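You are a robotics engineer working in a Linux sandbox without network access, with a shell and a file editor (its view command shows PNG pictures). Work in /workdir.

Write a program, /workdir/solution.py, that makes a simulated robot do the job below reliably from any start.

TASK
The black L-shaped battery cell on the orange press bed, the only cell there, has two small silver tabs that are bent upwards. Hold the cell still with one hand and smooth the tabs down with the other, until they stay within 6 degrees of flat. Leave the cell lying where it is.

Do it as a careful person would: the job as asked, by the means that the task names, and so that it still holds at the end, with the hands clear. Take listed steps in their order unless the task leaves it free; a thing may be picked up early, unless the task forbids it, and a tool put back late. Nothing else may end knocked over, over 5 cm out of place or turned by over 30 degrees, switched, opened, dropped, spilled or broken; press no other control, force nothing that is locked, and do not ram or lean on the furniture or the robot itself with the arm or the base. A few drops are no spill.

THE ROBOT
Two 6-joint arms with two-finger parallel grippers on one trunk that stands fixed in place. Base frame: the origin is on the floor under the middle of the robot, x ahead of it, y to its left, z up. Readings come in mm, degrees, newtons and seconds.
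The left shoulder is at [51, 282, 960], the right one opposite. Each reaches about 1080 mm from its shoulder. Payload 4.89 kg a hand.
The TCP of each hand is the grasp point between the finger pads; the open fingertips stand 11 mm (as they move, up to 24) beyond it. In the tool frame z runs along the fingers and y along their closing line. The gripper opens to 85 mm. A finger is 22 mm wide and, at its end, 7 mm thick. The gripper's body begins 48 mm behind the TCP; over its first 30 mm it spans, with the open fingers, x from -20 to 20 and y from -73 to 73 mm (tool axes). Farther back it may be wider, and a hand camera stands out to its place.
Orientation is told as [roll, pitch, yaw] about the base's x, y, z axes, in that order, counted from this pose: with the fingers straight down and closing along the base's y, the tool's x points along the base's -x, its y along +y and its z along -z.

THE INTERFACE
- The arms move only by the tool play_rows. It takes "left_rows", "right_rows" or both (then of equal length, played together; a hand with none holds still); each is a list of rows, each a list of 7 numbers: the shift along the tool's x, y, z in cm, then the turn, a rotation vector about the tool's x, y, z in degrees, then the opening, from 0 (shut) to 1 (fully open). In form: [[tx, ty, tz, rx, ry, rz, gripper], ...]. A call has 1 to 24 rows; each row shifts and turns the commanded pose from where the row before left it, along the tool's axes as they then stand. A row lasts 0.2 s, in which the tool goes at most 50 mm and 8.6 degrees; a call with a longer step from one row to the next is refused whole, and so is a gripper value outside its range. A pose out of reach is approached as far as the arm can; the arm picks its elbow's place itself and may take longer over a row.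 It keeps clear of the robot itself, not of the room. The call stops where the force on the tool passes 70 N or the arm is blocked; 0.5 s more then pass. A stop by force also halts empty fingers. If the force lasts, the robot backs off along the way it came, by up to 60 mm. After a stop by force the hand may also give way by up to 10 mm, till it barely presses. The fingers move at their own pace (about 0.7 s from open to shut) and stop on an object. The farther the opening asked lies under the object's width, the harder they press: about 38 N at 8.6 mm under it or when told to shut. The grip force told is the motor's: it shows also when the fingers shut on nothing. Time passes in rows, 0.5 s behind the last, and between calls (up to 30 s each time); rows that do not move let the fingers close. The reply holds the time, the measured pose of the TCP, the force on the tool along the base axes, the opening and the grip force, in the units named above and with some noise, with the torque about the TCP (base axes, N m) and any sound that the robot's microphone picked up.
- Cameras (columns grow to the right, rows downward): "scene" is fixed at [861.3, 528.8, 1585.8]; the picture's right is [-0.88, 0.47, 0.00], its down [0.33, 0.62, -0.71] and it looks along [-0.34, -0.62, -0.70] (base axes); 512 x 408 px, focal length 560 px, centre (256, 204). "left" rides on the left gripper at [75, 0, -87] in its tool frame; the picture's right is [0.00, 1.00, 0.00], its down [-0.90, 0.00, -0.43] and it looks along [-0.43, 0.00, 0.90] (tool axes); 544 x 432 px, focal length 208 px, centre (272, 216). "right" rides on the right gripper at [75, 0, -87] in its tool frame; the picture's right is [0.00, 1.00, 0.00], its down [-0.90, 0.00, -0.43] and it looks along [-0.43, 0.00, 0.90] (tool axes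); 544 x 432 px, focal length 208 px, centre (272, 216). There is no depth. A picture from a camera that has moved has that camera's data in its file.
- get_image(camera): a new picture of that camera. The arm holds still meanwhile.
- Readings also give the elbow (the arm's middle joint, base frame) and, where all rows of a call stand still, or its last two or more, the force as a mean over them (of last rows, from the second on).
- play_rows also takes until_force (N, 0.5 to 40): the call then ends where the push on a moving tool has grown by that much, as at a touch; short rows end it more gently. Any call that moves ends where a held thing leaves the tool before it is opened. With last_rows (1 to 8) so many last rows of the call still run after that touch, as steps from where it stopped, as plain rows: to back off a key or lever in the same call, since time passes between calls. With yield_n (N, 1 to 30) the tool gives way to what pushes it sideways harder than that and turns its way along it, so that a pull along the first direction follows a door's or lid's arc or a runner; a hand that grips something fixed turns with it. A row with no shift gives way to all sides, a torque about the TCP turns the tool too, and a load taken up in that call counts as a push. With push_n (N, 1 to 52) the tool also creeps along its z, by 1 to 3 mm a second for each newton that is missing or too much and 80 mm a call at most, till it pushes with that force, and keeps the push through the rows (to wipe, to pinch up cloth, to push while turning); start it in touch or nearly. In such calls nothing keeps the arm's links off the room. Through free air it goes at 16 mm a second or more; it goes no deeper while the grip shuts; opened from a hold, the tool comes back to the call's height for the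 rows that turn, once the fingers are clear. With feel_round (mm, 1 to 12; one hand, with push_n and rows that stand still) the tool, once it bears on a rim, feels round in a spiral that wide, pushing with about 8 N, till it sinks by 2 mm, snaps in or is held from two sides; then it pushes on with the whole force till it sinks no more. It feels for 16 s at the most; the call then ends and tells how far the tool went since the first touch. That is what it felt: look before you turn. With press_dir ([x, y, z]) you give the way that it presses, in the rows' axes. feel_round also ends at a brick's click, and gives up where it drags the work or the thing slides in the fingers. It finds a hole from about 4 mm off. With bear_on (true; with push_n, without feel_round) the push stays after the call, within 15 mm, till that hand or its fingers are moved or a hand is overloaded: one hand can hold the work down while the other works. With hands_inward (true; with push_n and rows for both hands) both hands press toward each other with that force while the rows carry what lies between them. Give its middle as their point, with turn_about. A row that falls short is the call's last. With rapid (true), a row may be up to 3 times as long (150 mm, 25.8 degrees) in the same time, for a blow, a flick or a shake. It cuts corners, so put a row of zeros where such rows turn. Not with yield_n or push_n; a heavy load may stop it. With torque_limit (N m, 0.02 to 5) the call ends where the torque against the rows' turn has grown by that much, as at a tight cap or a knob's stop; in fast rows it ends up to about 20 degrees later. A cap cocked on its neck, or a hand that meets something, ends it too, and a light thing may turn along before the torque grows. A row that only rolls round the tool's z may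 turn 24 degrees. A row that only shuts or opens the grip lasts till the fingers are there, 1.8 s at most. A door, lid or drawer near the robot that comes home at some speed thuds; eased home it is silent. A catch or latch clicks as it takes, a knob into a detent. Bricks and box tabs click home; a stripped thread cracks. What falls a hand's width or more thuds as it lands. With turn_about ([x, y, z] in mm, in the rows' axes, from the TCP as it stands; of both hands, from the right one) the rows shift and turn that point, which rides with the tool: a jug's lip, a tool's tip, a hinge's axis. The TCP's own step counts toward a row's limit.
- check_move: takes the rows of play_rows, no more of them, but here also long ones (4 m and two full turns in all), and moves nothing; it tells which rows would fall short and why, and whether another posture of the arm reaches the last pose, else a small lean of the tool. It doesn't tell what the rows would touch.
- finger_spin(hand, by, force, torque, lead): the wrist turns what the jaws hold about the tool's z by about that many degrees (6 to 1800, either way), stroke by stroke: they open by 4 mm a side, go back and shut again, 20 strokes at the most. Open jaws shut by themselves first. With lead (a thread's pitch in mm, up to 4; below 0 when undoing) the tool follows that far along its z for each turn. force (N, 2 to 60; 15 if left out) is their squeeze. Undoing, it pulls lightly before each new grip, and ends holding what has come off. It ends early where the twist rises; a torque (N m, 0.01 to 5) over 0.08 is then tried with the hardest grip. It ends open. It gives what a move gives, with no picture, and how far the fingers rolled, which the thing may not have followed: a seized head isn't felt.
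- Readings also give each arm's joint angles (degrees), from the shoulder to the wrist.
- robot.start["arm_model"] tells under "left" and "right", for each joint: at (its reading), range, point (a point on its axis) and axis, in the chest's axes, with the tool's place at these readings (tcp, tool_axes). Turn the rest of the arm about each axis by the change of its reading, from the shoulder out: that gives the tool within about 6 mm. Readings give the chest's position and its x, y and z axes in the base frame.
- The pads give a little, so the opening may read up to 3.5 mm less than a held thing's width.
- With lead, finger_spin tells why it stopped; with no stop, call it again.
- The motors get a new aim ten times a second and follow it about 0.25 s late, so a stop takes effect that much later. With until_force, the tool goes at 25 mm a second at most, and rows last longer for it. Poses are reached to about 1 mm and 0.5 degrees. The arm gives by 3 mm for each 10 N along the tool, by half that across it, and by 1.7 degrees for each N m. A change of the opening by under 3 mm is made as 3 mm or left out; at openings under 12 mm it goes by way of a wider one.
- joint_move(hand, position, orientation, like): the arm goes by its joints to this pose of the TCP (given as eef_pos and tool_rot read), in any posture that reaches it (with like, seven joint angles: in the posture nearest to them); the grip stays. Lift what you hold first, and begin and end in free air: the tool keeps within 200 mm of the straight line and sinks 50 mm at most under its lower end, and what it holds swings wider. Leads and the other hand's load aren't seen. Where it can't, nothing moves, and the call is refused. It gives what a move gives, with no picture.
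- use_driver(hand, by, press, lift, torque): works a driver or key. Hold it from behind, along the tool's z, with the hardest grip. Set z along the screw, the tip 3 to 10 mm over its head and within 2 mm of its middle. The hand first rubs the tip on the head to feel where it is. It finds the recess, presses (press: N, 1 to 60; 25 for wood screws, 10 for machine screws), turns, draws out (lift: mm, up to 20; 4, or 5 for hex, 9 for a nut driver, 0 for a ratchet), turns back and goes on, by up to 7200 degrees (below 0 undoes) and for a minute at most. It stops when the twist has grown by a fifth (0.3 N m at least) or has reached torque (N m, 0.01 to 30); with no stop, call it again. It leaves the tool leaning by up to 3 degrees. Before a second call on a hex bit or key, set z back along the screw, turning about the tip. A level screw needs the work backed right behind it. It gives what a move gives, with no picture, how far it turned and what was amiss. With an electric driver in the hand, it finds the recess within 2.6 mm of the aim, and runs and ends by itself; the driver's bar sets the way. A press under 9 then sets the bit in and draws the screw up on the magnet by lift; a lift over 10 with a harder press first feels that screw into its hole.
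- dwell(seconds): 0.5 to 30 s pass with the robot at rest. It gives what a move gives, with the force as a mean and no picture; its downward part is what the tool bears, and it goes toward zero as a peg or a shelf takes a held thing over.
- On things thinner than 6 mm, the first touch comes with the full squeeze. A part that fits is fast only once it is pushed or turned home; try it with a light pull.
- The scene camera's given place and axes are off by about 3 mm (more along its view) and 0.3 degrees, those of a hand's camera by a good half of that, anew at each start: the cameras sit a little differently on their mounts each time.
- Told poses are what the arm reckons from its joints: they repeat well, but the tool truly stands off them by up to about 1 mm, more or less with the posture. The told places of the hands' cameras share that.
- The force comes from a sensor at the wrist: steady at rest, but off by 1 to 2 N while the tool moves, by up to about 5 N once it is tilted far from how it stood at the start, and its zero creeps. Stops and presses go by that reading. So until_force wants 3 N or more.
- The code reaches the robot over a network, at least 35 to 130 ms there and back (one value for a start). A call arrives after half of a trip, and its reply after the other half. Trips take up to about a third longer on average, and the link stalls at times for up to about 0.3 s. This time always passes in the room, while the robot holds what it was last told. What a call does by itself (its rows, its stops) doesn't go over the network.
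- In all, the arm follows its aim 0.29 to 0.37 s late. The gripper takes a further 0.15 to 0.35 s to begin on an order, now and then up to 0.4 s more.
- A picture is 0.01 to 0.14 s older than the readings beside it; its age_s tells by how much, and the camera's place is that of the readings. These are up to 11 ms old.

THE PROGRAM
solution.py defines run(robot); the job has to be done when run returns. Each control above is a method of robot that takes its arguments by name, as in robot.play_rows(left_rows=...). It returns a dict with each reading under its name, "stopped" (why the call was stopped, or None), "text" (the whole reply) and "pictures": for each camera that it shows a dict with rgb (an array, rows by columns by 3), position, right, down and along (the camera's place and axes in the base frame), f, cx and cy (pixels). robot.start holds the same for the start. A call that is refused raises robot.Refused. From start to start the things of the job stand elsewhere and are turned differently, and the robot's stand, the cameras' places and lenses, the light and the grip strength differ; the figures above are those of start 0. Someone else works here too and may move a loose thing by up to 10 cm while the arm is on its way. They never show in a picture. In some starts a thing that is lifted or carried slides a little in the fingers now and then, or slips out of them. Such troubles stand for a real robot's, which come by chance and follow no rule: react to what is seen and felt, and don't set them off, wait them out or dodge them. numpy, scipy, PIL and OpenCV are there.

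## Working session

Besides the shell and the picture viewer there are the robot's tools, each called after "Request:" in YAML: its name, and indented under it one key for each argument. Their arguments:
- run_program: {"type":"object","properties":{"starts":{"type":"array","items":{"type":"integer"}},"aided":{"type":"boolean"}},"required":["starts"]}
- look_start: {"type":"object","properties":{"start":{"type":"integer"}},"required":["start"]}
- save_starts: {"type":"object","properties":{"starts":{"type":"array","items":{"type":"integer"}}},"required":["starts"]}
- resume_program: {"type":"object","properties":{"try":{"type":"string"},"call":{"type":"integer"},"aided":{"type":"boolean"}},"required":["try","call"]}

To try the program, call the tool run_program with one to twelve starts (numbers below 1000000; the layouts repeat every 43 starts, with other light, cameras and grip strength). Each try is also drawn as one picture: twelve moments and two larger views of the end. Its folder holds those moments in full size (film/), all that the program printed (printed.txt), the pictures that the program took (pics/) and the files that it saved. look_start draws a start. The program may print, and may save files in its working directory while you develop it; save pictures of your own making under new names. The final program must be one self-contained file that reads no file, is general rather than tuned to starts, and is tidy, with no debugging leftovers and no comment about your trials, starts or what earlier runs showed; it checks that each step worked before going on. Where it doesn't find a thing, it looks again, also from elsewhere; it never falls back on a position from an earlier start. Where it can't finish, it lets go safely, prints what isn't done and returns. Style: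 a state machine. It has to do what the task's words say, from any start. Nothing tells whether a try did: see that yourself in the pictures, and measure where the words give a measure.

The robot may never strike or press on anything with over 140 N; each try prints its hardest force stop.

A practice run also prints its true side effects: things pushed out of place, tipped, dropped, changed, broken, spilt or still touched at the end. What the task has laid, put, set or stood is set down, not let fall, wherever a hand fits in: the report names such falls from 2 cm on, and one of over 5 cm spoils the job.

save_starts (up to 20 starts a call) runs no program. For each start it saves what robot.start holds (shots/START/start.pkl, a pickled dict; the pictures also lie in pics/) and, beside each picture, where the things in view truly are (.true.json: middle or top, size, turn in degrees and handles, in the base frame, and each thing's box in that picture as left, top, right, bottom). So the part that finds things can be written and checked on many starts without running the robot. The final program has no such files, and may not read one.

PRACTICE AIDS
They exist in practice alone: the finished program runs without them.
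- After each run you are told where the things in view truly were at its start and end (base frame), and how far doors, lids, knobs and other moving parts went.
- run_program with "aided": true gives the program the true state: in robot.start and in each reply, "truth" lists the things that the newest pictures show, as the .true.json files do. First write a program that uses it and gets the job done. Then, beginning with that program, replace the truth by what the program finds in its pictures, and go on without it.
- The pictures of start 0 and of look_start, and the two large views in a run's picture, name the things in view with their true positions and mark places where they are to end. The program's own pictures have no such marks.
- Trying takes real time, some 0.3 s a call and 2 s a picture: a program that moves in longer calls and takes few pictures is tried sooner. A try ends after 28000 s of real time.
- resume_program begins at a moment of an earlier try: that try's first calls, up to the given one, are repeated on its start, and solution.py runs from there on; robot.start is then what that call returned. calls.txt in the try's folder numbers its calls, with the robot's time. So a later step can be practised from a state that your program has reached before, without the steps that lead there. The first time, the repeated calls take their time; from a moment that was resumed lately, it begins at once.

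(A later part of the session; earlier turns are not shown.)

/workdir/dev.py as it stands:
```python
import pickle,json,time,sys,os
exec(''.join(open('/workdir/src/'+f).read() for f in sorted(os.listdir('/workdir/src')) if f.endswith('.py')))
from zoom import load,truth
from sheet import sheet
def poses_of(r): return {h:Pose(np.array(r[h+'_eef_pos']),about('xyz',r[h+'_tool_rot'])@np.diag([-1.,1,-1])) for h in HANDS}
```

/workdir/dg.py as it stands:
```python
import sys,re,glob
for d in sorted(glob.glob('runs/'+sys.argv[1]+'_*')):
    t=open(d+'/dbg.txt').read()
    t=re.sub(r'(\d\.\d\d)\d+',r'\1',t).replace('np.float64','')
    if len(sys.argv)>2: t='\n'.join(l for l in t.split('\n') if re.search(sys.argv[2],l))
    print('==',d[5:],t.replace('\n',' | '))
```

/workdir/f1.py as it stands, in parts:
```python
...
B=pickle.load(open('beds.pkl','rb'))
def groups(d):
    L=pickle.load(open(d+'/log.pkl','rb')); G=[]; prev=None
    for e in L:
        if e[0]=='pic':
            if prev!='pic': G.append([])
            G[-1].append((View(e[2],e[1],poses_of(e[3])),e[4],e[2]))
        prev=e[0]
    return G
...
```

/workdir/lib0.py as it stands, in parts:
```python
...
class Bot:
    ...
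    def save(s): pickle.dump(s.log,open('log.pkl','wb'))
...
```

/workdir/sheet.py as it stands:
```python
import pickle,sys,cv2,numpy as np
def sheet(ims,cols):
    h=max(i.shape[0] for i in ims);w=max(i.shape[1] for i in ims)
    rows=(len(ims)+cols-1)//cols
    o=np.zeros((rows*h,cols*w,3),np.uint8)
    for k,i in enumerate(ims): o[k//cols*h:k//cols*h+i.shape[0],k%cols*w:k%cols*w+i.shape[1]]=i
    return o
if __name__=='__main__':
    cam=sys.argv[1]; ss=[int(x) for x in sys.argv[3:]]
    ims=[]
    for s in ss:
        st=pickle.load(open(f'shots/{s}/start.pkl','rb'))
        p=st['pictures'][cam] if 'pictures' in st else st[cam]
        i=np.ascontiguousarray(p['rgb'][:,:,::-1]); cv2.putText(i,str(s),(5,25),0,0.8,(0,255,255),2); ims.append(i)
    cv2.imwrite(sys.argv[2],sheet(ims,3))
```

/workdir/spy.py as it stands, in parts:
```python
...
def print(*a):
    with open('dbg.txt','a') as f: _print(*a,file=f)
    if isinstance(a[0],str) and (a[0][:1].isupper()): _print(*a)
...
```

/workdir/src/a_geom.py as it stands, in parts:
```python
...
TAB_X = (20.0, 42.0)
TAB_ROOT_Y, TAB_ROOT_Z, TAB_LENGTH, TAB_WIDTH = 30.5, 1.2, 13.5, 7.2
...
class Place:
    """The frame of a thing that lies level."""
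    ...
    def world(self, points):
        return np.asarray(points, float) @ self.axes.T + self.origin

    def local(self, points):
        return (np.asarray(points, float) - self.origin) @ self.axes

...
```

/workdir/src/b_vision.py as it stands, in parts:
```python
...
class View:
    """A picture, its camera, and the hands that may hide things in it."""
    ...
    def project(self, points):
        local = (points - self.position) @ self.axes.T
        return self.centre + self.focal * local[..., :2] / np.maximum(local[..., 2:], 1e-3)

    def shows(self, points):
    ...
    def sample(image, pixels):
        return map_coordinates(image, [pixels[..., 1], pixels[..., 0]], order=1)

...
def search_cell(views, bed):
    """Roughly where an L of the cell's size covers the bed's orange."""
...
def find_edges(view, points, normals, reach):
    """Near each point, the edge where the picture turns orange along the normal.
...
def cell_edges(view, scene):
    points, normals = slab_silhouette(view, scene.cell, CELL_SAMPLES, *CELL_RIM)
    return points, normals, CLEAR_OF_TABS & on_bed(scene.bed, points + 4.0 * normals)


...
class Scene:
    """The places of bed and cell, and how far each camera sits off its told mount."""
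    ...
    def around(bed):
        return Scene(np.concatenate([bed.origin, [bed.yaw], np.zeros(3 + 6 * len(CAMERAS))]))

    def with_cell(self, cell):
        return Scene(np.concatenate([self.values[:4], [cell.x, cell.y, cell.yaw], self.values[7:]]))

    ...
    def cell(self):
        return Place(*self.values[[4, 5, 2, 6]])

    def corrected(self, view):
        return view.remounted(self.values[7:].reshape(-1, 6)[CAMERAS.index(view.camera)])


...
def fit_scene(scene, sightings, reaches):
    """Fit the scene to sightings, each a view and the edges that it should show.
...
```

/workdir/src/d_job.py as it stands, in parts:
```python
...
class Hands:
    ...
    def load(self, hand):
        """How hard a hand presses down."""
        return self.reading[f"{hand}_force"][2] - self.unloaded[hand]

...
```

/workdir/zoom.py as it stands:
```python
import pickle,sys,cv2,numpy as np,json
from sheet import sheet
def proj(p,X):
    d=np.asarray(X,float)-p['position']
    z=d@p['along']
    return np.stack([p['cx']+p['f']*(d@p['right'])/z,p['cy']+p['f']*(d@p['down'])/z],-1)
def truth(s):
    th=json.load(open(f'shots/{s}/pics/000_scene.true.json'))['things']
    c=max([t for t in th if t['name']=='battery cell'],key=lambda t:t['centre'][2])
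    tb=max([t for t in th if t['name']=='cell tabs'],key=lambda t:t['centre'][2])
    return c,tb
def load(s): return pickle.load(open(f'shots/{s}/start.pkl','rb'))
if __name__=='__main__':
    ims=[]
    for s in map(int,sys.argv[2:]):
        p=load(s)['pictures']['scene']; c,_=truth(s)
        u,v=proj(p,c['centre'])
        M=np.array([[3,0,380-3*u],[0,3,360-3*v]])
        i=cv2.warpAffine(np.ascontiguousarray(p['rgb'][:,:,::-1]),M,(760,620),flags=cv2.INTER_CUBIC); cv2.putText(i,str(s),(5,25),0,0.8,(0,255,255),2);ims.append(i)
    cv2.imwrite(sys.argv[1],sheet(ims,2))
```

Request:
run_program:
  starts: [137,135,142,143,144,145,147,148]

```text
start 137: the program ran to its end; ended at 208 s after 153 calls; force stops 0; side effects: none; picture: runs/018_start137/film.png
truly, at the start (base frame, mm): battery cell middle [746.0, -9.0, 877.0], turned -73.0 degrees; cell tabs middle [790.0, -28.0, 878.0], turned to 18.0 degrees (shut 0.0, open 20.0); battery cell middle [680.0, 199.0, 862.0], turned -89.0 degrees; cell tabs middle [718.0, 169.0, 863.0], turned to 12.7 degrees (shut 0.0, open 20.0); cell tabs middle [714.0, 293.0, 863.0], turned to 17.4 degrees (shut 0.0, open 20.0); battery cell middle [677.0, 322.0, 862.0], turned -89.0 degrees; cell tray middle [776.0, 263.0, 861.0], turned -89.0 degrees; cell tray middle [776.0, 263.0, 852.0], turned -89.0 degrees; cell tray middle [776.0, 263.0, 842.0], turned -89.0 degrees; battery cell middle [776.0, 325.0, 862.0], turned -88.0 degrees; cell tray middle [776.0, 263.0, 833.0], turned -89.0 degrees; cell tabs middle [813.0, 295.0, 863.0], turned to 17.4 degrees (shut 0.0, open 20.0); cell tray middle [776.0, 263.0, 823.0], turned -89.0 degrees; cell tray middle [776.0, 263.0, 814.0], turned -89.0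 degrees; cell tray middle [776.0, 263.0, 804.0], turned -89.0 degrees; battery cell middle [878.0, 203.0, 862.0], turned -89.0 degrees
truly, at the end (base frame, mm): battery cell middle [746.0, -9.0, 877.0], turned -73.0 degrees; cell tabs middle [790.0, -28.0, 877.0], turned to 4.6 degrees (shut 0.0, open 20.0); cell tabs middle [718.0, 169.0, 863.0], turned to 12.7 degrees (shut 0.0, open 20.0); battery cell middle [680.0, 199.0, 862.0], turned -89.0 degrees; green press button middle [718.0, -110.0, 836.0], slid to -0.0 (shut 0.0, open 3.0); counter reset button middle [721.0, -58.0, 836.0], slid to -0.0 (shut 0.0, open 2.0); press ram middle [879.0, -50.0, 931.0], slid to 0.0 (shut 0.0, open 10.0); press power switch middle [698.0, -120.0, 789.0], turned to 22.0 degrees (shut -22.0, open 22.0); cell tray middle [776.0, 263.0, 861.0], turned -89.0 degrees; cell tray middle [776.0, 263.0, 852.0], turned -89.0 degrees; battery cell middle [878.0, 203.0, 862.0], turned -89.0 degrees; cell tray middle [776.0, 263.0, 842.0], turned -89.0 degrees; battery cell middle [677.0, 322.0, 862.0], turned -89.0 degrees; cell tray middle [776.0, 263.0, 833.0], turned -89.0 degrees; cell tray middle [776.0, 263.0, 823.0], turned -89.0 degrees; battery cell middle [776.0, 325.0, 862.0], turned -88.0 degrees
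truly, parts that move: cell tabs turns from 0 (shut) to 20 (open) degrees: 18 at the start, -4 to 18 on the way, 4.6 at the end; cell tabs turns from 0 (shut) to 20 (open) degrees: 12.7 at the start, 12.7 to 12.7 on the way, 12.7 at the end; cell tabs turns from 0 (shut) to 20 (open) degrees: 17.4 at the start, 17.4 to 17.4 on the way, 17.4 at the end; cell tabs turns from 0 (shut) to 20 (open) degrees: 17.4 at the start, 17.4 to 17.4 on the way, 17.4 at the end; green press button slides from 0 (shut) to 3 (open) mm: -0 at the start, -0 to -0 on the way, -0 at the end; press ram slides from 0 (shut) to 10 (open) mm: 0 at the start, 0 to 0 on the way, 0 at the end; press power switch turns from -22 (shut) to 22 (open) degrees: 22 at the start, 22 to 22 on the way, 22 at the end; counter reset button slides from 0 (shut) to 2 (open) mm: -0 at the start, -0 to -0 on the way, -0 at the end
INSPECT: the tabs still rise by 6.2 degrees
INSPECT: the tabs still rise by 6.2 degrees
INSPECT: the tabs still rise by 6.5 degrees
Not done: flattening the tabs, as the tabs still rise by 6.5 degrees.

start 135: the program ran to its end; ended at 71 s after 54 calls; force stops 0; side effects: none; picture: runs/018_start135/film.png
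truly, at the start (base frame, mm): battery cell middle [788.0, -29.0, 877.0], turned 58.0 degrees; cell tabs middle [773.0, 17.0, 878.0], turned to 18.0 degrees (shut 0.0, open 20.0); battery cell middle [677.0, 272.0, 862.0], turned -89.0 degrees; cell tabs middle [714.0, 243.0, 863.0], turned to 17.4 degrees (shut 0.0, open 20.0); battery cell middle [776.0, 275.0, 862.0], turned -88.0 degrees; battery cell middle [680.0, 149.0, 862.0], turned -89.0 degrees; cell tray middle [776.0, 213.0, 861.0], turned -89.0 degrees; cell tray middle [776.0, 213.0, 852.0], turned -89.0 degrees; cell tabs middle [813.0, 245.0, 863.0], turned to 17.4 degrees (shut 0.0, open 20.0); cell tray middle [776.0, 213.0, 842.0], turned -89.0 degrees; cell tabs middle [718.0, 119.0, 863.0], turned to 12.7 degrees (shut 0.0, open 20.0); green press button middle [718.0, -160.0, 836.0], slid to -0.0 (shut 0.0, open 3.0); cell tray middle [776.0, 213.0, 833.0], turned -89.0 degrees; cell tray middle [776.0, 213.0, 823.0], turned -89.0 degrees; counter reset button middle [721.0, -108.0, 836.0], slid to -0.0 (shut 0.0, open 2.0); cell tray middle [776.0, 213.0, 814.0], turned -89.0 degrees
truly, at the end (base frame, mm): battery cell middle [788.0, -29.0, 877.0], turned 58.0 degrees; cell tabs middle [773.0, 17.0, 877.0], turned to 4.6 degrees (shut 0.0, open 20.0); cell tabs middle [718.0, 119.0, 863.0], turned to 12.7 degrees (shut 0.0, open 20.0); battery cell middle [680.0, 149.0, 862.0], turned -89.0 degrees; green press button middle [718.0, -160.0, 836.0], slid to -0.0 (shut 0.0, open 3.0); counter reset button middle [721.0, -108.0, 836.0], slid to -0.0 (shut 0.0, open 2.0); press ram middle [879.0, -100.0, 931.0], slid to 0.0 (shut 0.0, open 10.0); press power switch middle [698.0, -170.0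, 789.0], turned to 22.0 degrees (shut -22.0, open 22.0); cell tray middle [776.0, 213.0, 861.0], turned -89.0 degrees; cell tabs middle [714.0, 243.0, 863.0], turned to 17.4 degrees (shut 0.0, open 20.0); cell tray middle [776.0, 213.0, 852.0], turned -89.0 degrees; battery cell middle [877.0, 153.0, 862.0], turned -89.0 degrees; cell tray middle [776.0, 213.0, 842.0], turned -89.0 degrees; battery cell middle [677.0, 272.0, 862.0], turned -89.0 degrees; cell tray middle [776.0, 213.0, 833.0], turned -89.0 degrees; cell tray middle [776.0, 213.0, 823.0], turned -89.0 degrees
truly, parts that move: cell tabs turns from 0 (shut) to 20 (open) degrees: 18 at the start, -4 to 18 on the way, 4.6 at the end; cell tabs turns from 0 (shut) to 20 (open) degrees: 17.4 at the start, 17.4 to 17.4 on the way, 17.4 at the end; cell tabs turns from 0 (shut) to 20 (open) degrees: 17.4 at the start, 17.4 to 17.4 on the way, 17.4 at the end; cell tabs turns from 0 (shut) to 20 (open) degrees: 12.7 at the start, 12.7 to 12.7 on the way, 12.7 at the end; green press button slides from 0 (shut) to 3 (open) mm: -0 at the start, -0 to -0 on the way, -0 at the end; counter reset button slides from 0 (shut) to 2 (open) mm: -0 at the start, -0 to -0 on the way, -0 at the end; press ram slides from 0 (shut) to 10 (open) mm: 0 at the start, 0 to 0 on the way, 0 at the end; press power switch turns from -22 (shut) to 22 (open) degrees: 22 at the start, 22 to 22 on the way, 22 at the end
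Done: the tabs stay at 3.8 degrees.

start 142: the program ran to its end; ended at 75 s after 55 calls; force stops 0; side effects: none; picture: runs/018_start142/film.png
truly, at the start (base frame, mm): battery cell middle [766.0, -15.0, 877.0], turned 139.0 degrees; cell tabs middle [718.0, -23.0, 878.0], turned to 18.0 degrees (shut 0.0, open 20.0); battery cell middle [680.0, 199.0, 862.0], turned -89.0 degrees; battery cell middle [677.0, 322.0, 862.0], turned -89.0 degrees; cell tabs middle [714.0, 293.0, 863.0], turned to 17.4 degrees (shut 0.0, open 20.0); cell tabs middle [718.0, 169.0, 863.0], turned to 12.7 degrees (shut 0.0, open 20.0); battery cell middle [776.0, 325.0, 862.0], turned -88.0 degrees; cell tray middle [776.0, 263.0, 861.0], turned -89.0 degrees; cell tray middle [776.0, 263.0, 852.0], turned -89.0 degrees; cell tray middle [776.0, 263.0, 842.0], turned -89.0 degrees; cell tray middle [776.0, 263.0, 833.0], turned -89.0 degrees; green press button middle [718.0, -110.0, 836.0], slid to -0.0 (shut 0.0, open 3.0); cell tray middle [776.0, 263.0, 823.0], turned -89.0 degrees; cell tabs middle [813.0, 295.0, 863.0], turned to 17.4 degrees (shut 0.0, open 20.0); cell tray middle [776.0, 263.0, 814.0], turned -89.0 degrees; cell tray middle [776.0, 263.0, 804.0], turned -89.0 degrees
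truly, at the end (base frame, mm): battery cell middle [766.0, -15.0, 877.0], turned 139.0 degrees; cell tabs middle [718.0, -23.0, 877.0], turned to 4.6 degrees (shut 0.0, open 20.0); cell tabs middle [718.0, 169.0, 863.0], turned to 12.7 degrees (shut 0.0, open 20.0); battery cell middle [680.0, 199.0, 862.0], turned -89.0 degrees; green press button middle [718.0, -110.0, 836.0], slid to -0.0 (shut 0.0, open 3.0); counter reset button middle [721.0, -58.0, 836.0], slid to -0.0 (shut 0.0, open 2.0); press ram middle [879.0, -50.0, 931.0], slid to 0.0 (shut 0.0, open 10.0); press power switch middle [698.0, -120.0, 789.0], turned to 22.0 degrees (shut -22.0, open 22.0); cell tray middle [776.0, 263.0, 861.0], turned -89.0 degrees; cell tray middle [776.0, 263.0, 852.0], turned -89.0 degrees; battery cell middle [878.0, 203.0, 862.0], turned -89.0 degrees; cell tray middle [776.0, 263.0, 842.0], turned -89.0 degrees; battery cell middle [677.0, 322.0, 862.0], turned -89.0 degrees; cell tray middle [776.0, 263.0, 833.0], turned -89.0 degrees; cell tray middle [776.0, 263.0, 823.0], turned -89.0 degrees; battery cell middle [776.0, 325.0, 862.0], turned -88.0 degrees
truly, parts that move: cell tabs turns from 0 (shut) to 20 (open) degrees: 18 at the start, 4.6 to 18 on the way, 4.6 at the end; cell tabs turns from 0 (shut) to 20 (open) degrees: 17.4 at the start, 17.4 to 17.4 on the way, 17.4 at the end; cell tabs turns from 0 (shut) to 20 (open) degrees: 12.7 at the start, 12.7 to 12.7 on the way, 12.7 at the end; green press button slides from 0 (shut) to 3 (open) mm: -0 at the start, -0 to -0 on the way, -0 at the end; cell tabs turns from 0 (shut) to 20 (open) degrees: 17.4 at the start, 17.4 to 17.4 on the way, 17.4 at the end; cell tabs turns from 0 (shut) to 20 (open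) degrees: 18 at the start, -4 to 18 on the way, 4.6 at the end; press ram slides from 0 (shut) to 10 (open) mm: 0 at the start, 0 to 0 on the way, 0 at the end; press power switch turns from -22 (shut) to 22 (open) degrees: 22 at the start, 22 to 22 on the way, 22 at the end
Done: the tabs stay at 4.5 degrees.

start 143: the program ran to its end; ended at 142 s after 105 calls; force stops 0; side effects: none; picture: runs/018_start143/film.png
truly, at the start (base frame, mm): battery cell middle [837.0, 9.0, 877.0], turned 112.0 degrees; cell tabs middle [791.0, 24.0, 878.0], turned to 18.0 degrees (shut 0.0, open 20.0); battery cell middle [730.0, 199.0, 862.0], turned -89.0 degrees; battery cell middle [727.0, 322.0, 862.0], turned -89.0 degrees; cell tabs middle [768.0, 169.0, 863.0], turned to 12.7 degrees (shut 0.0, open 20.0); cell tabs middle [764.0, 293.0, 863.0], turned to 17.4 degrees (shut 0.0, open 20.0); green press button middle [768.0, -110.0, 836.0], slid to -0.0 (shut 0.0, open 3.0); press power switch middle [748.0, -120.0, 789.0], turned to 22.0 degrees (shut -22.0, open 22.0); cell tray middle [826.0, 263.0, 861.0], turned -89.0 degrees; battery cell middle [826.0, 325.0, 862.0], turned -88.0 degrees; cell tray middle [826.0, 263.0, 852.0], turned -89.0 degrees; cell tray middle [826.0, 263.0, 842.0], turned -89.0 degrees
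truly, at the end (base frame, mm): battery cell middle [837.0, 9.0, 877.0], turned 112.0 degrees; cell tabs middle [791.0, 24.0, 877.0], turned to 4.6 degrees (shut 0.0, open 20.0); cell tabs middle [768.0, 169.0, 863.0], turned to 12.7 degrees (shut 0.0, open 20.0); battery cell middle [730.0, 199.0, 862.0], turned -89.0 degrees; green press button middle [768.0, -110.0, 836.0], slid to -0.0 (shut 0.0, open 3.0); counter reset button middle [771.0, -58.0, 836.0], slid to -0.0 (shut 0.0, open 2.0); press ram middle [929.0, -50.0, 931.0], slid to 0.0 (shut 0.0, open 10.0); press power switch middle [748.0, -120.0, 789.0], turned to 22.0 degrees (shut -22.0, open 22.0); cell tray middle [826.0, 263.0, 861.0], turned -89.0 degrees; cell tray middle [826.0, 263.0, 852.0], turned -89.0 degrees; battery cell middle [928.0, 203.0, 862.0], turned -89.0 degrees; cell tray middle [826.0, 263.0, 842.0], turned -89.0 degrees; battery cell middle [727.0, 322.0, 862.0], turned -89.0 degrees; cell tray middle [826.0, 263.0, 833.0], turned -89.0 degrees; cell tray middle [826.0, 263.0, 823.0], turned -89.0 degrees; battery cell middle [826.0, 325.0, 862.0], turned -88.0 degrees
truly, parts that move: cell tabs turns from 0 (shut) to 20 (open) degrees: 18 at the start, -4 to 18 on the way, 4.6 at the end; cell tabs turns from 0 (shut) to 20 (open) degrees: 12.7 at the start, 12.7 to 12.7 on the way, 12.7 at the end; cell tabs turns from 0 (shut) to 20 (open) degrees: 17.4 at the start, 17.4 to 17.4 on the way, 17.4 at the end; green press button slides from 0 (shut) to 3 (open) mm: -0 at the start, -0 to -0 on the way, -0 at the end; press power switch turns from -22 (shut) to 22 (open) degrees: 22 at the start, 22 to 22 on the way, 22 at the end; cell tabs turns from 0 (shut) to 20 (open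) degrees: 18 at the start, 18 to 18 on the way, 18 at the end; press ram slides from 0 (shut) to 10 (open) mm: 0 at the start, 0 to 0 on the way, 0 at the end; cell tabs turns from 0 (shut) to 20 (open) degrees: 17.4 at the start, 17.4 to 17.4 on the way, 17.4 at the end
INSPECT: the tabs still rise by 6.2 degrees
Done: the tabs stay at 6.0 degrees.

start 144: the program ran to its end; ended at 72 s after 56 calls; force stops 0; side effects: none; picture: runs/018_start144/film.png
truly, at the start (base frame, mm): battery cell middle [708.0, -53.0, 877.0], turned 90.0 degrees; cell tabs middle [671.0, -22.0, 878.0], turned to 18.0 degrees (shut 0.0, open 20.0); battery cell middle [630.0, 149.0, 862.0], turned -89.0 degrees; cell tabs middle [668.0, 119.0, 863.0], turned to 12.7 degrees (shut 0.0, open 20.0); battery cell middle [627.0, 272.0, 862.0], turned -89.0 degrees; cell tabs middle [664.0, 243.0, 863.0], turned to 17.4 degrees (shut 0.0, open 20.0); cell tray middle [726.0, 213.0, 861.0], turned -89.0 degrees; cell tray middle [726.0, 213.0, 852.0], turned -89.0 degrees; battery cell middle [726.0, 275.0, 862.0], turned -88.0 degrees; cell tray middle [726.0, 213.0, 842.0], turned -89.0 degrees; cell tray middle [726.0, 213.0, 833.0], turned -89.0 degrees; cell tabs middle [763.0, 245.0, 863.0], turned to 17.4 degrees (shut 0.0, open 20.0); cell tray middle [726.0, 213.0, 823.0], turned -89.0 degrees; green press button middle [668.0, -160.0, 836.0], slid to -0.0 (shut 0.0, open 3.0); caliper thumb wheel middle [739.0, -484.0, 766.0], turned to 38.2 degrees (shut 0.0, open 360.0); digital caliper middle [693.0, -490.0, 763.0], turned -167.0 degrees
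truly, at the end (base frame, mm): battery cell middle [708.0, -53.0, 877.0], turned 90.0 degrees; cell tabs middle [671.0, -22.0, 877.0], turned to 4.6 degrees (shut 0.0, open 20.0); cell tabs middle [668.0, 119.0, 863.0], turned to 12.7 degrees (shut 0.0, open 20.0); battery cell middle [630.0, 149.0, 862.0], turned -89.0 degrees; green press button middle [668.0, -160.0, 836.0], slid to -0.0 (shut 0.0, open 3.0); counter reset button middle [671.0, -108.0, 836.0], slid to -0.0 (shut 0.0, open 2.0); press ram middle [829.0, -100.0, 931.0], slid to 0.0 (shut 0.0, open 10.0); press power switch middle [648.0, -170.0, 789.0], turned to 22.0 degrees (shut -22.0, open 22.0); cell tray middle [726.0, 213.0, 861.0], turned -89.0 degrees; cell tabs middle [664.0, 243.0, 863.0], turned to 17.4 degrees (shut 0.0, open 20.0); cell tray middle [726.0, 213.0, 852.0], turned -89.0 degrees; battery cell middle [827.0, 153.0, 862.0], turned -89.0 degrees; cell tray middle [726.0, 213.0, 842.0], turned -89.0 degrees; battery cell middle [627.0, 272.0, 862.0], turned -89.0 degrees; cell tray middle [726.0, 213.0, 833.0], turned -89.0 degrees; cell tray middle [726.0, 213.0, 823.0], turned -89.0 degrees
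truly, parts that move: cell tabs turns from 0 (shut) to 20 (open) degrees: 18 at the start, -4 to 18 on the way, 4.6 at the end; cell tabs turns from 0 (shut) to 20 (open) degrees: 12.7 at the start, 12.7 to 12.7 on the way, 12.7 at the end; cell tabs turns from 0 (shut) to 20 (open) degrees: 17.4 at the start, 17.4 to 17.4 on the way, 17.4 at the end; cell tabs turns from 0 (shut) to 20 (open) degrees: 17.4 at the start, 17.4 to 17.4 on the way, 17.4 at the end; green press button slides from 0 (shut) to 3 (open) mm: -0 at the start, -0 to -0 on the way, -0 at the end; caliper thumb wheel turns from 0 (shut) to 360 (open) degrees: 38.2 at the start, 38.2 to 38.2 on the way, 38.2 at the end; counter reset button slides from 0 (shut) to 2 (open) mm: -0 at the start, -0 to -0 on the way, -0 at the end; press power switch turns from -22 (shut) to 22 (open) degrees: 22 at the start, 22 to 22 on the way, 22 at the end
Done: the tabs stay at 5.8 degrees.

start 145: the program ran to its end; ended at 106 s after 74 calls; force stops 0; side effects: none; picture: runs/018_start145/film.png
truly, at the start (base frame, mm): battery cell middle [797.0, 48.0, 877.0], turned 145.0 degrees; cell tabs middle [750.0, 35.0, 879.0], turned to 18.0 degrees (shut 0.0, open 20.0); battery cell middle [680.0, 249.0, 862.0], turned -89.0 degrees; battery cell middle [677.0, 372.0, 862.0], turned -89.0 degrees; cell tabs middle [718.0, 219.0, 863.0], turned to 12.7 degrees (shut 0.0, open 20.0); cell tabs middle [714.0, 343.0, 863.0], turned to 17.4 degrees (shut 0.0, open 20.0); green press button middle [718.0, -60.0, 836.0], slid to -0.0 (shut 0.0, open 3.0); cell tray middle [776.0, 313.0, 861.0], turned -89.0 degrees; battery cell middle [776.0, 375.0, 862.0], turned -88.0 degrees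; cell tray middle [776.0, 313.0, 852.0], turned -89.0 degrees; counter reset button middle [721.0, -8.0, 836.0], slid to -0.0 (shut 0.0, open 2.0); cell tray middle [776.0, 313.0, 842.0], turned -89.0 degrees; press power switch middle [698.0, -70.0, 789.0], turned to 22.0 degrees (shut -22.0, open 22.0); cell tray middle [776.0, 313.0, 833.0], turned -89.0 degrees; cell tabs middle [813.0, 345.0, 863.0], turned to 17.4 degrees (shut 0.0, open 20.0); cell tray middle [776.0, 313.0, 823.0], turned -89.0 degrees
truly, at the end (base frame, mm): battery cell middle [797.0, 48.0, 877.0], turned 145.0 degrees; cell tabs middle [750.0, 35.0, 877.0], turned to 4.6 degrees (shut 0.0, open 20.0); cell tabs middle [718.0, 219.0, 863.0], turned to 12.7 degrees (shut 0.0, open 20.0); battery cell middle [680.0, 249.0, 862.0], turned -89.0 degrees; green press button middle [718.0, -60.0, 836.0], slid to -0.0 (shut 0.0, open 3.0); counter reset button middle [721.0, -8.0, 836.0], slid to -0.0 (shut 0.0, open 2.0); press ram middle [879.0, 0.0, 931.0], slid to 0.0 (shut 0.0, open 10.0); press power switch middle [698.0, -70.0, 789.0], turned to 22.0 degrees (shut -22.0, open 22.0); cell tray middle [776.0, 313.0, 861.0], turned -89.0 degrees; cell tray middle [776.0, 313.0, 852.0], turned -89.0 degrees; battery cell middle [878.0, 253.0, 862.0], turned -89.0 degrees; cell tray middle [776.0, 313.0, 842.0], turned -89.0 degrees; battery cell middle [677.0, 372.0, 862.0], turned -89.0 degrees; cell tray middle [776.0, 313.0, 833.0], turned -89.0 degrees; cell tray middle [776.0, 313.0, 823.0], turned -89.0 degrees; cell tabs middle [813.0, 345.0, 863.0], turned to 17.4 degrees (shut 0.0, open 20.0)
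truly, parts that move: cell tabs turns from 0 (shut) to 20 (open) degrees: 18 at the start, -4 to 18 on the way, 4.6 at the end; cell tabs turns from 0 (shut) to 20 (open) degrees: 12.7 at the start, 12.7 to 12.7 on the way, 12.7 at the end; cell tabs turns from 0 (shut) to 20 (open) degrees: 17.4 at the start, 17.4 to 17.4 on the way, 17.4 at the end; green press button slides from 0 (shut) to 3 (open) mm: -0 at the start, -0 to -0 on the way, -0 at the end; counter reset button slides from 0 (shut) to 2 (open) mm: -0 at the start, -0 to -0 on the way, -0 at the end; press power switch turns from -22 (shut) to 22 (open) degrees: 22 at the start, 22 to 22 on the way, 22 at the end; cell tabs turns from 0 (shut) to 20 (open) degrees: 17.4 at the start, 17.4 to 17.4 on the way, 17.4 at the end; press ram slides from 0 (shut) to 10 (open) mm: 0 at the start, 0 to 0 on the way, 0 at the end
HOLD: the cell is no longer where it was
Done: the tabs stay at 4.8 degrees.

start 147: the program ran to its end; ended at 67 s after 55 calls; force stops 0; side effects: none; picture: runs/018_start147/film.png
truly, at the start (base frame, mm): battery cell middle [771.0, -58.0, 877.0], turned 7.0 degrees; cell tabs middle [797.0, -18.0, 878.0], turned to 18.0 degrees (shut 0.0, open 20.0); battery cell middle [680.0, 149.0, 862.0], turned -89.0 degrees; battery cell middle [677.0, 272.0, 862.0], turned -89.0 degrees; cell tabs middle [718.0, 119.0, 863.0], turned to 12.7 degrees (shut 0.0, open 20.0); cell tabs middle [714.0, 243.0, 863.0], turned to 17.4 degrees (shut 0.0, open 20.0); green press button middle [718.0, -160.0, 836.0], slid to -0.0 (shut 0.0, open 3.0); cell tray middle [776.0, 213.0, 861.0], turned -89.0 degrees; battery cell middle [776.0, 275.0, 862.0], turned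 -88.0 degrees; cell tray middle [776.0, 213.0, 852.0], turned -89.0 degrees; cell tray middle [776.0, 213.0, 842.0], turned -89.0 degrees; press power switch middle [698.0, -170.0, 789.0], turned to 22.0 degrees (shut -22.0, open 22.0); cell tray middle [776.0, 213.0, 833.0], turned -89.0 degrees; cell tabs middle [813.0, 245.0, 863.0], turned to 17.4 degrees (shut 0.0, open 20.0); cell tray middle [776.0, 213.0, 823.0], turned -89.0 degrees; cell tray middle [776.0, 213.0, 814.0], turned -89.0 degrees
truly, at the end (base frame, mm): battery cell middle [771.0, -58.0, 877.0], turned 7.0 degrees; cell tabs middle [797.0, -17.0, 877.0], turned to 4.6 degrees (shut 0.0, open 20.0); cell tabs middle [718.0, 119.0, 863.0], turned to 12.7 degrees (shut 0.0, open 20.0); battery cell middle [680.0, 149.0, 862.0], turned -89.0 degrees; green press button middle [718.0, -160.0, 836.0], slid to -0.0 (shut 0.0, open 3.0); counter reset button middle [721.0, -108.0, 836.0], slid to -0.0 (shut 0.0, open 2.0); press ram middle [879.0, -100.0, 931.0], slid to 0.0 (shut 0.0, open 10.0); press power switch middle [698.0, -170.0, 789.0], turned to 22.0 degrees (shut -22.0, open 22.0); cell tray middle [776.0, 213.0, 861.0], turned -89.0 degrees; cell tray middle [776.0, 213.0, 852.0], turned -89.0 degrees; battery cell middle [877.0, 153.0, 862.0], turned -89.0 degrees; cell tray middle [776.0, 213.0, 842.0], turned -89.0 degrees; battery cell middle [677.0, 272.0, 862.0], turned -89.0 degrees; cell tray middle [776.0, 213.0, 833.0], turned -89.0 degrees; cell tray middle [776.0, 213.0, 823.0], turned -89.0 degrees; battery cell middle [776.0, 275.0, 862.0], turned -88.0 degrees
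truly, parts that move: cell tabs turns from 0 (shut) to 20 (open) degrees: 18 at the start, -4 to 18 on the way, 4.6 at the end; cell tabs turns from 0 (shut) to 20 (open) degrees: 12.7 at the start, 12.7 to 12.7 on the way, 12.7 at the end; cell tabs turns from 0 (shut) to 20 (open) degrees: 17.4 at the start, 17.4 to 17.4 on the way, 17.4 at the end; green press button slides from 0 (shut) to 3 (open) mm: -0 at the start, -0 to -0 on the way, -0 at the end; press power switch turns from -22 (shut) to 22 (open) degrees: 22 at the start, 22 to 22 on the way, 22 at the end; cell tabs turns from 0 (shut) to 20 (open) degrees: 17.4 at the start, 17.4 to 17.4 on the way, 17.4 at the end; press ram slides from 0 (shut) to 10 (open) mm: 0 at the start, 0 to 0 on the way, 0 at the end; counter reset button slides from 0 (shut) to 2 (open) mm: -0 at the start, -0 to -0 on the way, -0 at the end
Done: the tabs stay at 4.8 degrees.

start 148: the program ran to its end; ended at 73 s after 55 calls; force stops 0; side effects: none; picture: runs/018_start148/film.png
truly, at the start (base frame, mm): battery cell middle [842.0, -10.0, 877.0], turned 178.0 degrees; cell tabs middle [810.0, -46.0, 878.0], turned to 18.0 degrees (shut 0.0, open 20.0); battery cell middle [730.0, 149.0, 862.0], turned -89.0 degrees; battery cell middle [727.0, 273.0, 862.0], turned -88.0 degrees; cell tabs middle [768.0, 119.0, 863.0], turned to 12.7 degrees (shut 0.0, open 20.0); cell tabs middle [764.0, 243.0, 863.0], turned to 17.4 degrees (shut 0.0, open 20.0); cell tray middle [826.0, 213.0, 861.0], turned -89.0 degrees; battery cell middle [825.0, 275.0, 862.0], turned -88.0 degrees; cell tray middle [826.0, 213.0, 852.0], turned -89.0 degrees; cell tray middle [826.0, 213.0, 842.0], turned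 -89.0 degrees; cell tray middle [826.0, 213.0, 833.0], turned -89.0 degrees; cell tray middle [826.0, 213.0, 823.0], turned -89.0 degrees; cell tabs middle [863.0, 245.0, 863.0], turned to 17.4 degrees (shut 0.0, open 20.0); cell tray middle [826.0, 213.0, 814.0], turned -89.0 degrees; cell tray middle [826.0, 213.0, 804.0], turned -89.0 degrees; cell tray middle [826.0, 213.0, 795.0], turned -89.0 degrees
truly, at the end (base frame, mm): battery cell middle [842.0, -10.0, 877.0], turned 178.0 degrees; cell tabs middle [810.0, -46.0, 877.0], turned to 4.6 degrees (shut 0.0, open 20.0); cell tabs middle [768.0, 119.0, 863.0], turned to 12.7 degrees (shut 0.0, open 20.0); battery cell middle [730.0, 149.0, 862.0], turned -89.0 degrees; green press button middle [768.0, -160.0, 836.0], slid to -0.0 (shut 0.0, open 3.0); counter reset button middle [771.0, -108.0, 836.0], slid to -0.0 (shut 0.0, open 2.0); press ram middle [929.0, -100.0, 931.0], slid to 0.0 (shut 0.0, open 10.0); press power switch middle [748.0, -170.0, 789.0], turned to 22.0 degrees (shut -22.0, open 22.0); cell tray middle [826.0, 213.0, 861.0], turned -89.0 degrees; cell tray middle [826.0, 213.0, 852.0], turned -89.0 degrees; battery cell middle [927.0, 153.0, 862.0], turned -89.0 degrees; cell tray middle [826.0, 213.0, 842.0], turned -89.0 degrees; battery cell middle [727.0, 273.0, 862.0], turned -88.0 degrees; cell tray middle [826.0, 213.0, 833.0], turned -89.0 degrees; cell tray middle [826.0, 213.0, 823.0], turned -89.0 degrees; battery cell middle [825.0, 275.0, 862.0], turned -88.0 degrees
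truly, parts that move: cell tabs turns from 0 (shut) to 20 (open) degrees: 18 at the start, -4 to 18 on the way, 4.6 at the end; cell tabs turns from 0 (shut) to 20 (open) degrees: 12.7 at the start, 12.7 to 12.7 on the way, 12.7 at the end; cell tabs turns from 0 (shut) to 20 (open) degrees: 17.4 at the start, 17.4 to 17.4 on the way, 17.4 at the end; cell tabs turns from 0 (shut) to 20 (open) degrees: 17.4 at the start, 17.4 to 17.4 on the way, 17.4 at the end; cell tabs turns from 0 (shut) to 20 (open) degrees: 18 at the start, 18 to 18 on the way, 18 at the end; green press button slides from 0 (shut) to 3 (open) mm: -0 at the start, -0 to -0 on the way, -0 at the end; press ram slides from 0 (shut) to 10 (open) mm: 0 at the start, 0 to 0 on the way, 0 at the end; press power switch turns from -22 (shut) to 22 (open) degrees: 22 at the start, 22 to 22 on the way, 22 at the end
Done: the tabs stay at 4.5 degrees.
```

```bash
cd /workdir; python dg.py 018 'agreeing|bare|HOLD|tab_angle' | grep -E 'start145'; cat > g6.py <<'E'
from f1 import *
import multiprocessing as mp
def one(d):
    s=int(d.split('start')[1]); L=pickle.load(open(d+'/log.pkl','rb'))
    G=groups(d)
    # merge runs of single pictures
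    M=[]
    for g in G:
        if len(g)==1 and M and M[-1][0]=='i' and len(M[-1][1])<6: M[-1][1].append(g[0])
        elif len(g)==1: M.append(['i',[g[0]]])
        else: M.append(['g',g])
    old=[x[0] for x in M[0][1]]
    sc,n=fit_scene(Scene.around(Place(*B[s%43],875,0)),[(v,bed_edges) for v in old],(8,4,2)); out=[]
    for kind,g in M[1:]:
        V=[x[0] for x in g]
        if kind=='g' and len(g)==3:
            sc,_=fit_scene(sc,[(v,bed_edges) for v in old+V],(8,4,2))
            sc=sc.with_cell(search_cell([sc.corrected(v) for v in V],sc.bed))
        sc,n=fit_scene(sc,[(v,bed_edges) for v in old+V]+[(v,cell_edges) for v in V],(6,3,2,2)); old=(old+V)[-12:]
        if kind=='i':
            W=[sc.corrected(v) for v in V]
            for w in W: w.warmth=w.greenness=w.orange=None
            tr=g[0][1]
            out.append((d[5:],[w.__dict__ for w in W],(sc.cell.x,sc.cell.y,sc.cell.z,sc.cell.yaw),tr[2] if tr else 4.6,[x[2]['rgb'] for x in g]))
    return out
if __name__=='__main__':
    D=sorted(d for pat in sys.argv[2:] for d in glob.glob(pat) if os.path.exists(d+'/log.pkl'))
    with mp.Pool(2) as p: C=[c for r in p.map(one,D) for c in r]
    print([(c[0],round(c[3],1)) for c in C]); pickle.dump(C,open(sys.argv[1],'wb'))
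E
python g6.py insp_c.pkl 'runs/018_*'
cat > g7.py <<'E'
from dev import *
from PIL import Image, ImageDraw
np.set_printoptions(precision=1,suppress=True,linewidth=220)
def load_cases(*fs):
    C=[]
    for f in fs:
        for c in pickle.load(open(f,'rb')):
            W=[]
            for dd in c[1]:
                v=View.__new__(View); v.__dict__=dd; W.append(v)
            C.append((c[0],W,Place(*c[2]),c[3],c[4]))
    return C
def rectify(c,ang=4.6,z0=1.2):
    xs=np.arange(12,50,.08); ss=np.arange(-3,17,.08); X,S=np.meshgrid(xs,ss); a=np.radians(ang)
    P=c[2].world(np.stack([X,30.5+S*np.cos(a),z0+S*np.sin(a)],-1)); acc=0
    for v,rgb in zip(c[1],c[4]):
        px=v.project(P); acc=acc+np.stack([v.sample(rgb[...,k].astype(np.float32),px) for k in range(3)],-1)
    im=Image.fromarray((acc/len(c[1])).astype(np.uint8)); D=ImageDraw.Draw(im)
    for x in TAB_X:
        D.rectangle([(x-3.6-12)/.08,3/.08,(x+3.6-12)/.08,16.5/.08],outline='blue')
    D.text((2,2),c[0]+' '+str(c[2].local(c[1][0].position).round()-[31,36,0]),fill='lime')
    return np.array(im)
if __name__=='__main__':
    C=load_cases(sys.argv[1]); seen=set(); I=[]
    for c in C:
        if c[0] in seen: continue
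        seen.add(c[0]); I.append(rectify(c))
    while len(I)%3: I.append(I[0]*0)
    Image.fromarray(np.vstack([np.hstack(I[k:k+3]) for k in range(0,len(I),3)])).save('v/a.png')
E
python g7.py insp_c.pkl
```

```text
== 018_start145 agreeing_share 0.77 | agreeing_share 0.88 | bare_share ((0.0), (799.2 49.2 873.3 145.0)) | agreeing_share 0.83 | bare_share ((0.0), (798.0 48.2 873.9 145.0)) | agreeing_share 0.69 | bare_share ((0.0), (797.8 47.6 874.2 144.8)) | agreeing_share 0.48 | HOLD: the cell is no longer where it was | agreeing_share 0.88 | bare_share ((0.0), (798.1 48.4 873.2 145.0)) | agreeing_share 0.78 | bare_share ((0.0), (797.7 48.1 873.6 145.0)) | agreeing_share 0.56 | bare_share ((0.0), (797.9 47.3 873.9 144.5)) | agreeing_share 0.55 | bare_share ((0.0), (797.9 47.0 873.9 144.3)) | agreeing_share 0.97 | bare_share ((0.0), (797.1 49.4 874.0 145.5)) | tab_angle ((4.75), (59.45))
[('018_start135', 4.6), ('018_start137', 4.6), ('018_start137', 4.6), ('018_start137', 4.6), ('018_start142', 4.6), ('018_start143', 4.6), ('018_start143', 4.6), ('018_start144', 4.6), ('018_start145', 4.6), ('018_start147', 4.6), ('018_start148', 4.6)]
```

View /workdir/v/a.png

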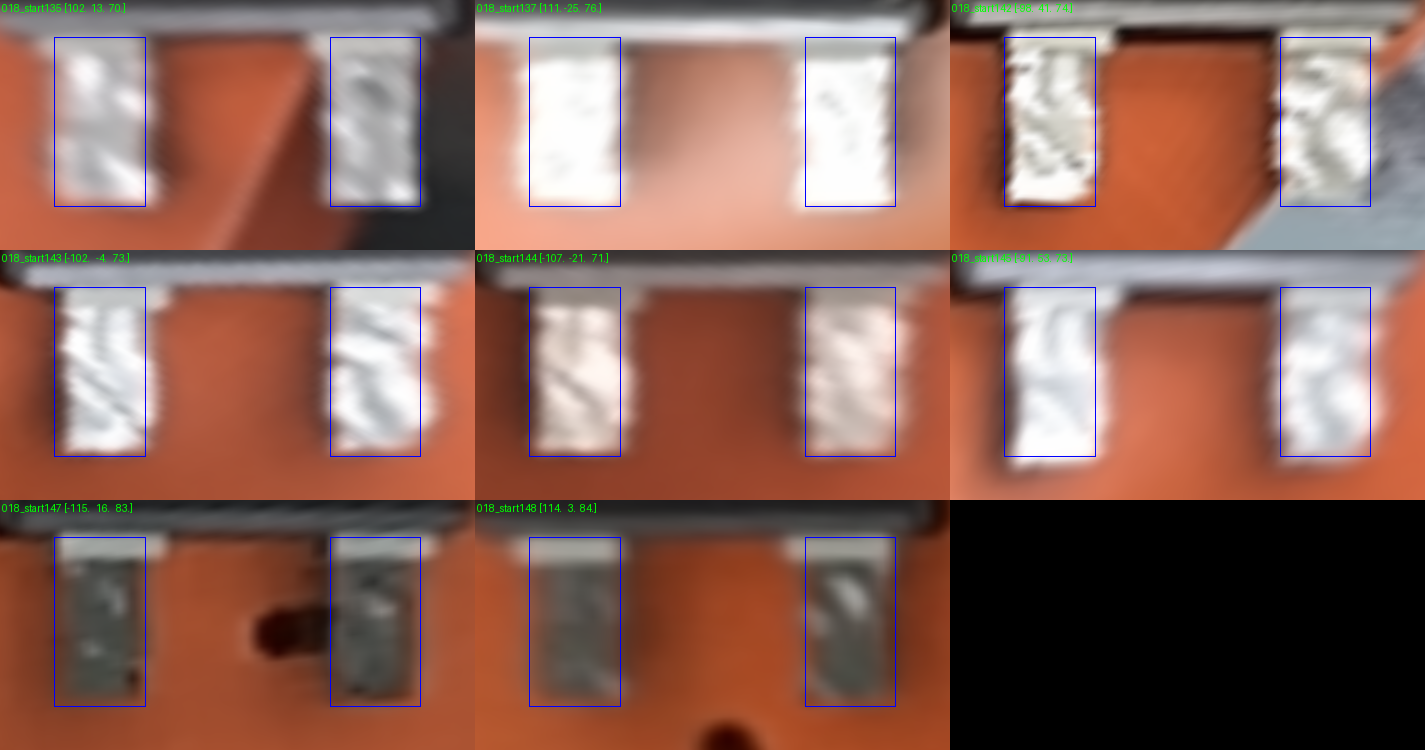

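```bash
cd /workdir; cat > g8.py <<'E'
from g7 import *
import g4
def est(c,d=.9,W=3.6,pen=0.01,R=1.5,lum=0.0,z0=1.2,s0=3.0,s1=12.0,pw=1.0,ds=.75,n=6,soft=0,pre=False,sides=(-1,1)):
    A=np.radians(np.arange(-2,12,.25))[:,None,None,None]; D=np.arange(-R,R+.01,.1)[None,:,None,None]; S=np.arange(s0,s1+.01,ds)[None,None,:,None]
    sg=np.sign(c[2].local(c[1][0].position)[0]-31)
    E=np.array([x+sd*sg*W for x in TAB_X for sd in sides]); con=0
    for v,rgb in list(zip(c[1],c[4]))[:n]:
        r,g,b=np.moveaxis(rgb.astype(np.float32),-1,0); F=[r-b,g-(r+b)/2]+([lum*(r+g+b)/3] if lum else [])
        def col(o):
            P=np.stack(np.broadcast_arrays(E+D+o,TAB_ROOT_Y+S*np.cos(A),z0+S*np.sin(A)),-1); px=v.project(c[2].world(P))
            return np.stack([v.sample(f,px) for f in F],-1)
        con=con+(col(d)-col(-d) if pre else np.linalg.norm(col(d)-col(-d),axis=-1)**pw)
    if pre: con=np.linalg.norm(con,axis=-1)**pw
    sc=con.mean((2,3))**(1/pw)*(1-pen*D[:,:,0,0]**2)
    i,j=np.unravel_index(sc.argmax(),sc.shape)
    return np.degrees(A.ravel()[i]),D.ravel()[j]*sg,sc[i,j]
if __name__=='__main__':
  C=load_cases(*sys.argv[1:]); tr=np.array([c[3] for c in C]); print([c[0][-3:] for c in C])
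  C1=[(c[0],[c[1]],c[2],c[3],[c[4]['rgb']]) for c in g4.load_cases('insp_b.pkl')]
  for kw in [{},dict(pen=0),dict(z0=1.5),dict(z0=1.5,pen=.04),dict(z0=1.5,pen=.1),dict(z0=1.5,pen=0,lum=.5),dict(z0=1.5,lum=.5),dict(z0=1.5,lum=1),dict(z0=1.5,d=.6),dict(z0=1.5,d=1.3),dict(z0=1.5,s0=2,s1=12.5),dict(z0=1.5,s0=2,s1=12.5,lum=.5),dict(z0=1.5,pw=.5),dict(z0=1.5,pw=2),dict(z0=1.5,sides=(1,)),dict(z0=1.5,sides=(-1,))]:
    e=np.array([est(c,**kw) for c in C]); er=e[:,0]-tr
    e1=np.array([est(c,**kw) for c in C1])[:,0]-4.6
    print(kw,'\n  ',er,'mean %.2f sd %.2f max %.1f'%(er.mean(),er.std(),np.abs(er).max()),'| single: mean %.2f sd %.2f'%(e1.mean(),e1.std()))
    if kw==dict(pen=0): print('   slip',e[:,1])
E
python g8.py insp_c.pkl
```

```text
['135', '137', '137', '137', '142', '143', '143', '144', '145', '147', '148']
{} 
   [-0.9  1.7  1.7  1.9 -0.1  1.7  1.4  1.2 -0.1  0.2 -0.1] mean 0.76 sd 0.93 max 1.9 | single: mean 0.19 sd 1.15
{'pen': 0} 
   [-1.8  1.2  1.2  1.4 -0.1  1.2  0.9  0.4 -0.1  0.2 -0.1] mean 0.38 sd 0.89 max 1.8 | single: mean -0.09 sd 1.24
   slip [-0.7 -0.3 -0.4 -0.3 -0.  -0.3 -0.4 -0.2 -0.3 -0.   0. ]
{'z0': 1.5} 
   [-1.6  0.7  0.4  1.4 -1.1  1.2  0.9  0.4 -0.3 -0.6 -1.1] mean 0.01 sd 0.97 max 1.6 | single: mean -0.32 sd 1.34
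{'z0': 1.5, 'pen': 0.04} 
   [-1.1  0.7  0.4  0.9 -1.1  1.2  0.9 -0.1 -0.3 -1.1 -1.6] mean -0.12 sd 0.94 max 1.6 | single: mean -0.42 sd 1.46
{'z0': 1.5, 'pen': 0.1} 
   [-0.6  0.7  1.2  0.9 -1.8  0.7  0.9 -0.6 -0.3 -1.6 -1.6] mean -0.21 sd 1.07 max 1.8 | single: mean -0.43 sd 1.54
{'z0': 1.5, 'pen': 0, 'lum': 0.5} 
   [-1.1  0.2 -0.1  0.4 -0.6  0.4  0.4 -0.1 -1.3 -0.6 -0.6] mean -0.28 sd 0.58 max 1.3 | single: mean -0.57 sd 0.91
{'z0': 1.5, 'lum': 0.5} 
   [-1.1  0.2  0.4  0.4 -0.6  0.4  0.4 -0.1 -0.9 -0.6 -1.1] mean -0.24 sd 0.60 max 1.1 | single: mean -0.47 sd 1.09
{'z0': 1.5, 'lum': 1} 
   [-1.1  0.2 -0.1  0.4 -0.9  0.4  0.4 -0.1 -1.1 -0.6 -1.8] mean -0.40 sd 0.72 max 1.8 | single: mean -0.61 sd 1.06
{'z0': 1.5, 'd': 0.6} 
   [-1.6  0.7  0.7  1.4 -0.1  0.9  0.7  0.4 -0.1 -1.6 -1.1] mean 0.01 sd 0.98 max 1.6 | single: mean -0.28 sd 1.09
{'z0': 1.5, 'd': 1.3} 
   [-1.6  1.2  0.4  1.4 -1.6  0.9  1.4  0.4 -0.1 -0.9 -1.1] mean 0.04 sd 1.10 max 1.6 | single: mean -0.13 sd 1.72
{'z0': 1.5, 's0': 2, 's1': 12.5} 
   [-1.6  0.7  0.4  1.2 -0.1  0.7  0.9 -0.1 -0.9 -0.1 -0.9] mean 0.01 sd 0.81 max 1.6 | single: mean -0.47 sd 1.33
{'z0': 1.5, 's0': 2, 's1': 12.5, 'lum': 0.5} 
   [-1.1  0.2  0.4  0.9  0.2  0.4  0.2 -0.3 -0.9 -0.6 -1.1] mean -0.17 sd 0.64 max 1.1 | single: mean -0.59 sd 1.10
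{'z0': 1.5, 'pw': 0.5} 
   [-1.3  0.9  0.9  1.2 -0.6  0.9  0.7  0.7 -0.6 -0.6 -0.6] mean 0.13 sd 0.84 max 1.3 | single: mean -0.39 sd 1.30
{'z0': 1.5, 'pw': 2} 
   [-1.3  1.2  0.7  1.9 -0.6  1.7  1.2  0.4  0.2 -0.6 -0.9] mean 0.33 sd 1.03 max 1.9 | single: mean -0.34 sd 1.25
{'z0': 1.5, 'sides': (1,)} 
   [-1.3  0.7  0.2  0.4 -2.3 -0.3 -0.3 -0.3 -2.8 -0.1  0.2] mean -0.58 sd 1.08 max 2.8 | single: mean -0.49 sd 1.43
{'z0': 1.5, 'sides': (-1,)} 
   [-1.1  1.2  0.4  1.2  2.7  0.9  0.7  0.2 -0.1 -1.3 -1.6] mean 0.26 sd 1.20 max 2.7 | single: mean -0.39 sd 1.27
```

```bash
cd /workdir; cat > g9.py <<'E'
from f1 import *
from PIL import Image, ImageDraw
def show(d,ks):
    s=int(d.split('start')[1]); G=groups(d); old=[x[0] for x in G[0]]; I=[]
    sc,n=fit_scene(Scene.around(Place(*B[s%43],875,0)),[(v,bed_edges) for v in old],(8,4,2))
    for k,g in enumerate(G):
        if k==0: continue
        if k>max(ks): break
        V=[x[0] for x in g]
        if len(g)==3:
            sc,_=fit_scene(sc,[(v,bed_edges) for v in old+V],(8,4,2))
            sc=sc.with_cell(search_cell([sc.corrected(v) for v in V],sc.bed))
        sc,n=fit_scene(sc,[(v,bed_edges) for v in old+V]+[(v,cell_edges) for v in V],(6,3,2,2)); old=(old+V)[-12:]
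        print(k,n[-len(V):].tolist())
        if k in ks:
            row=[]
            for x in g[:2]:
                v=sc.corrected(x[0]); pts,nor,use=cell_edges(v,sc); px,ac,found=find_edges(v,pts,nor,2); use=use&v.shows(pts)
                c=v.project(sc.cell.origin).astype(int); x0,y0=np.clip(c-[115,80],0,[544-230,432-160]); Z=3
                im=Image.fromarray(x[2]['rgb'][y0:y0+160,x0:x0+230]).resize((230*Z,160*Z),Image.LANCZOS); D=ImageDraw.Draw(im)
                miss=np.abs(((v.project(pts)-px)*ac).sum(1))
                for p,u,f,m in zip((v.project(pts)-[x0,y0]+.5)*Z,use,found,miss):
                    D.ellipse([*(p-1.5),*(p+1.5)],fill='blue' if not u else 'magenta' if not f else 'lime' if m<1 else 'yellow')
                row.append(np.array(im))
            I.append(np.hstack(row))
    Image.fromarray(np.vstack(I)).save('v/a.png')
if __name__=='__main__': show(sys.argv[1],[int(a) for a in sys.argv[2:]])
E
python g9.py runs/018_start145 3 4
```

```text
1 [[110, 113], [102, 113], [88, 113]]
2 [[99, 110], [88, 114]]
3 [[65, 77], [67, 113]]
4 [[60, 64], [22, 106]]
```

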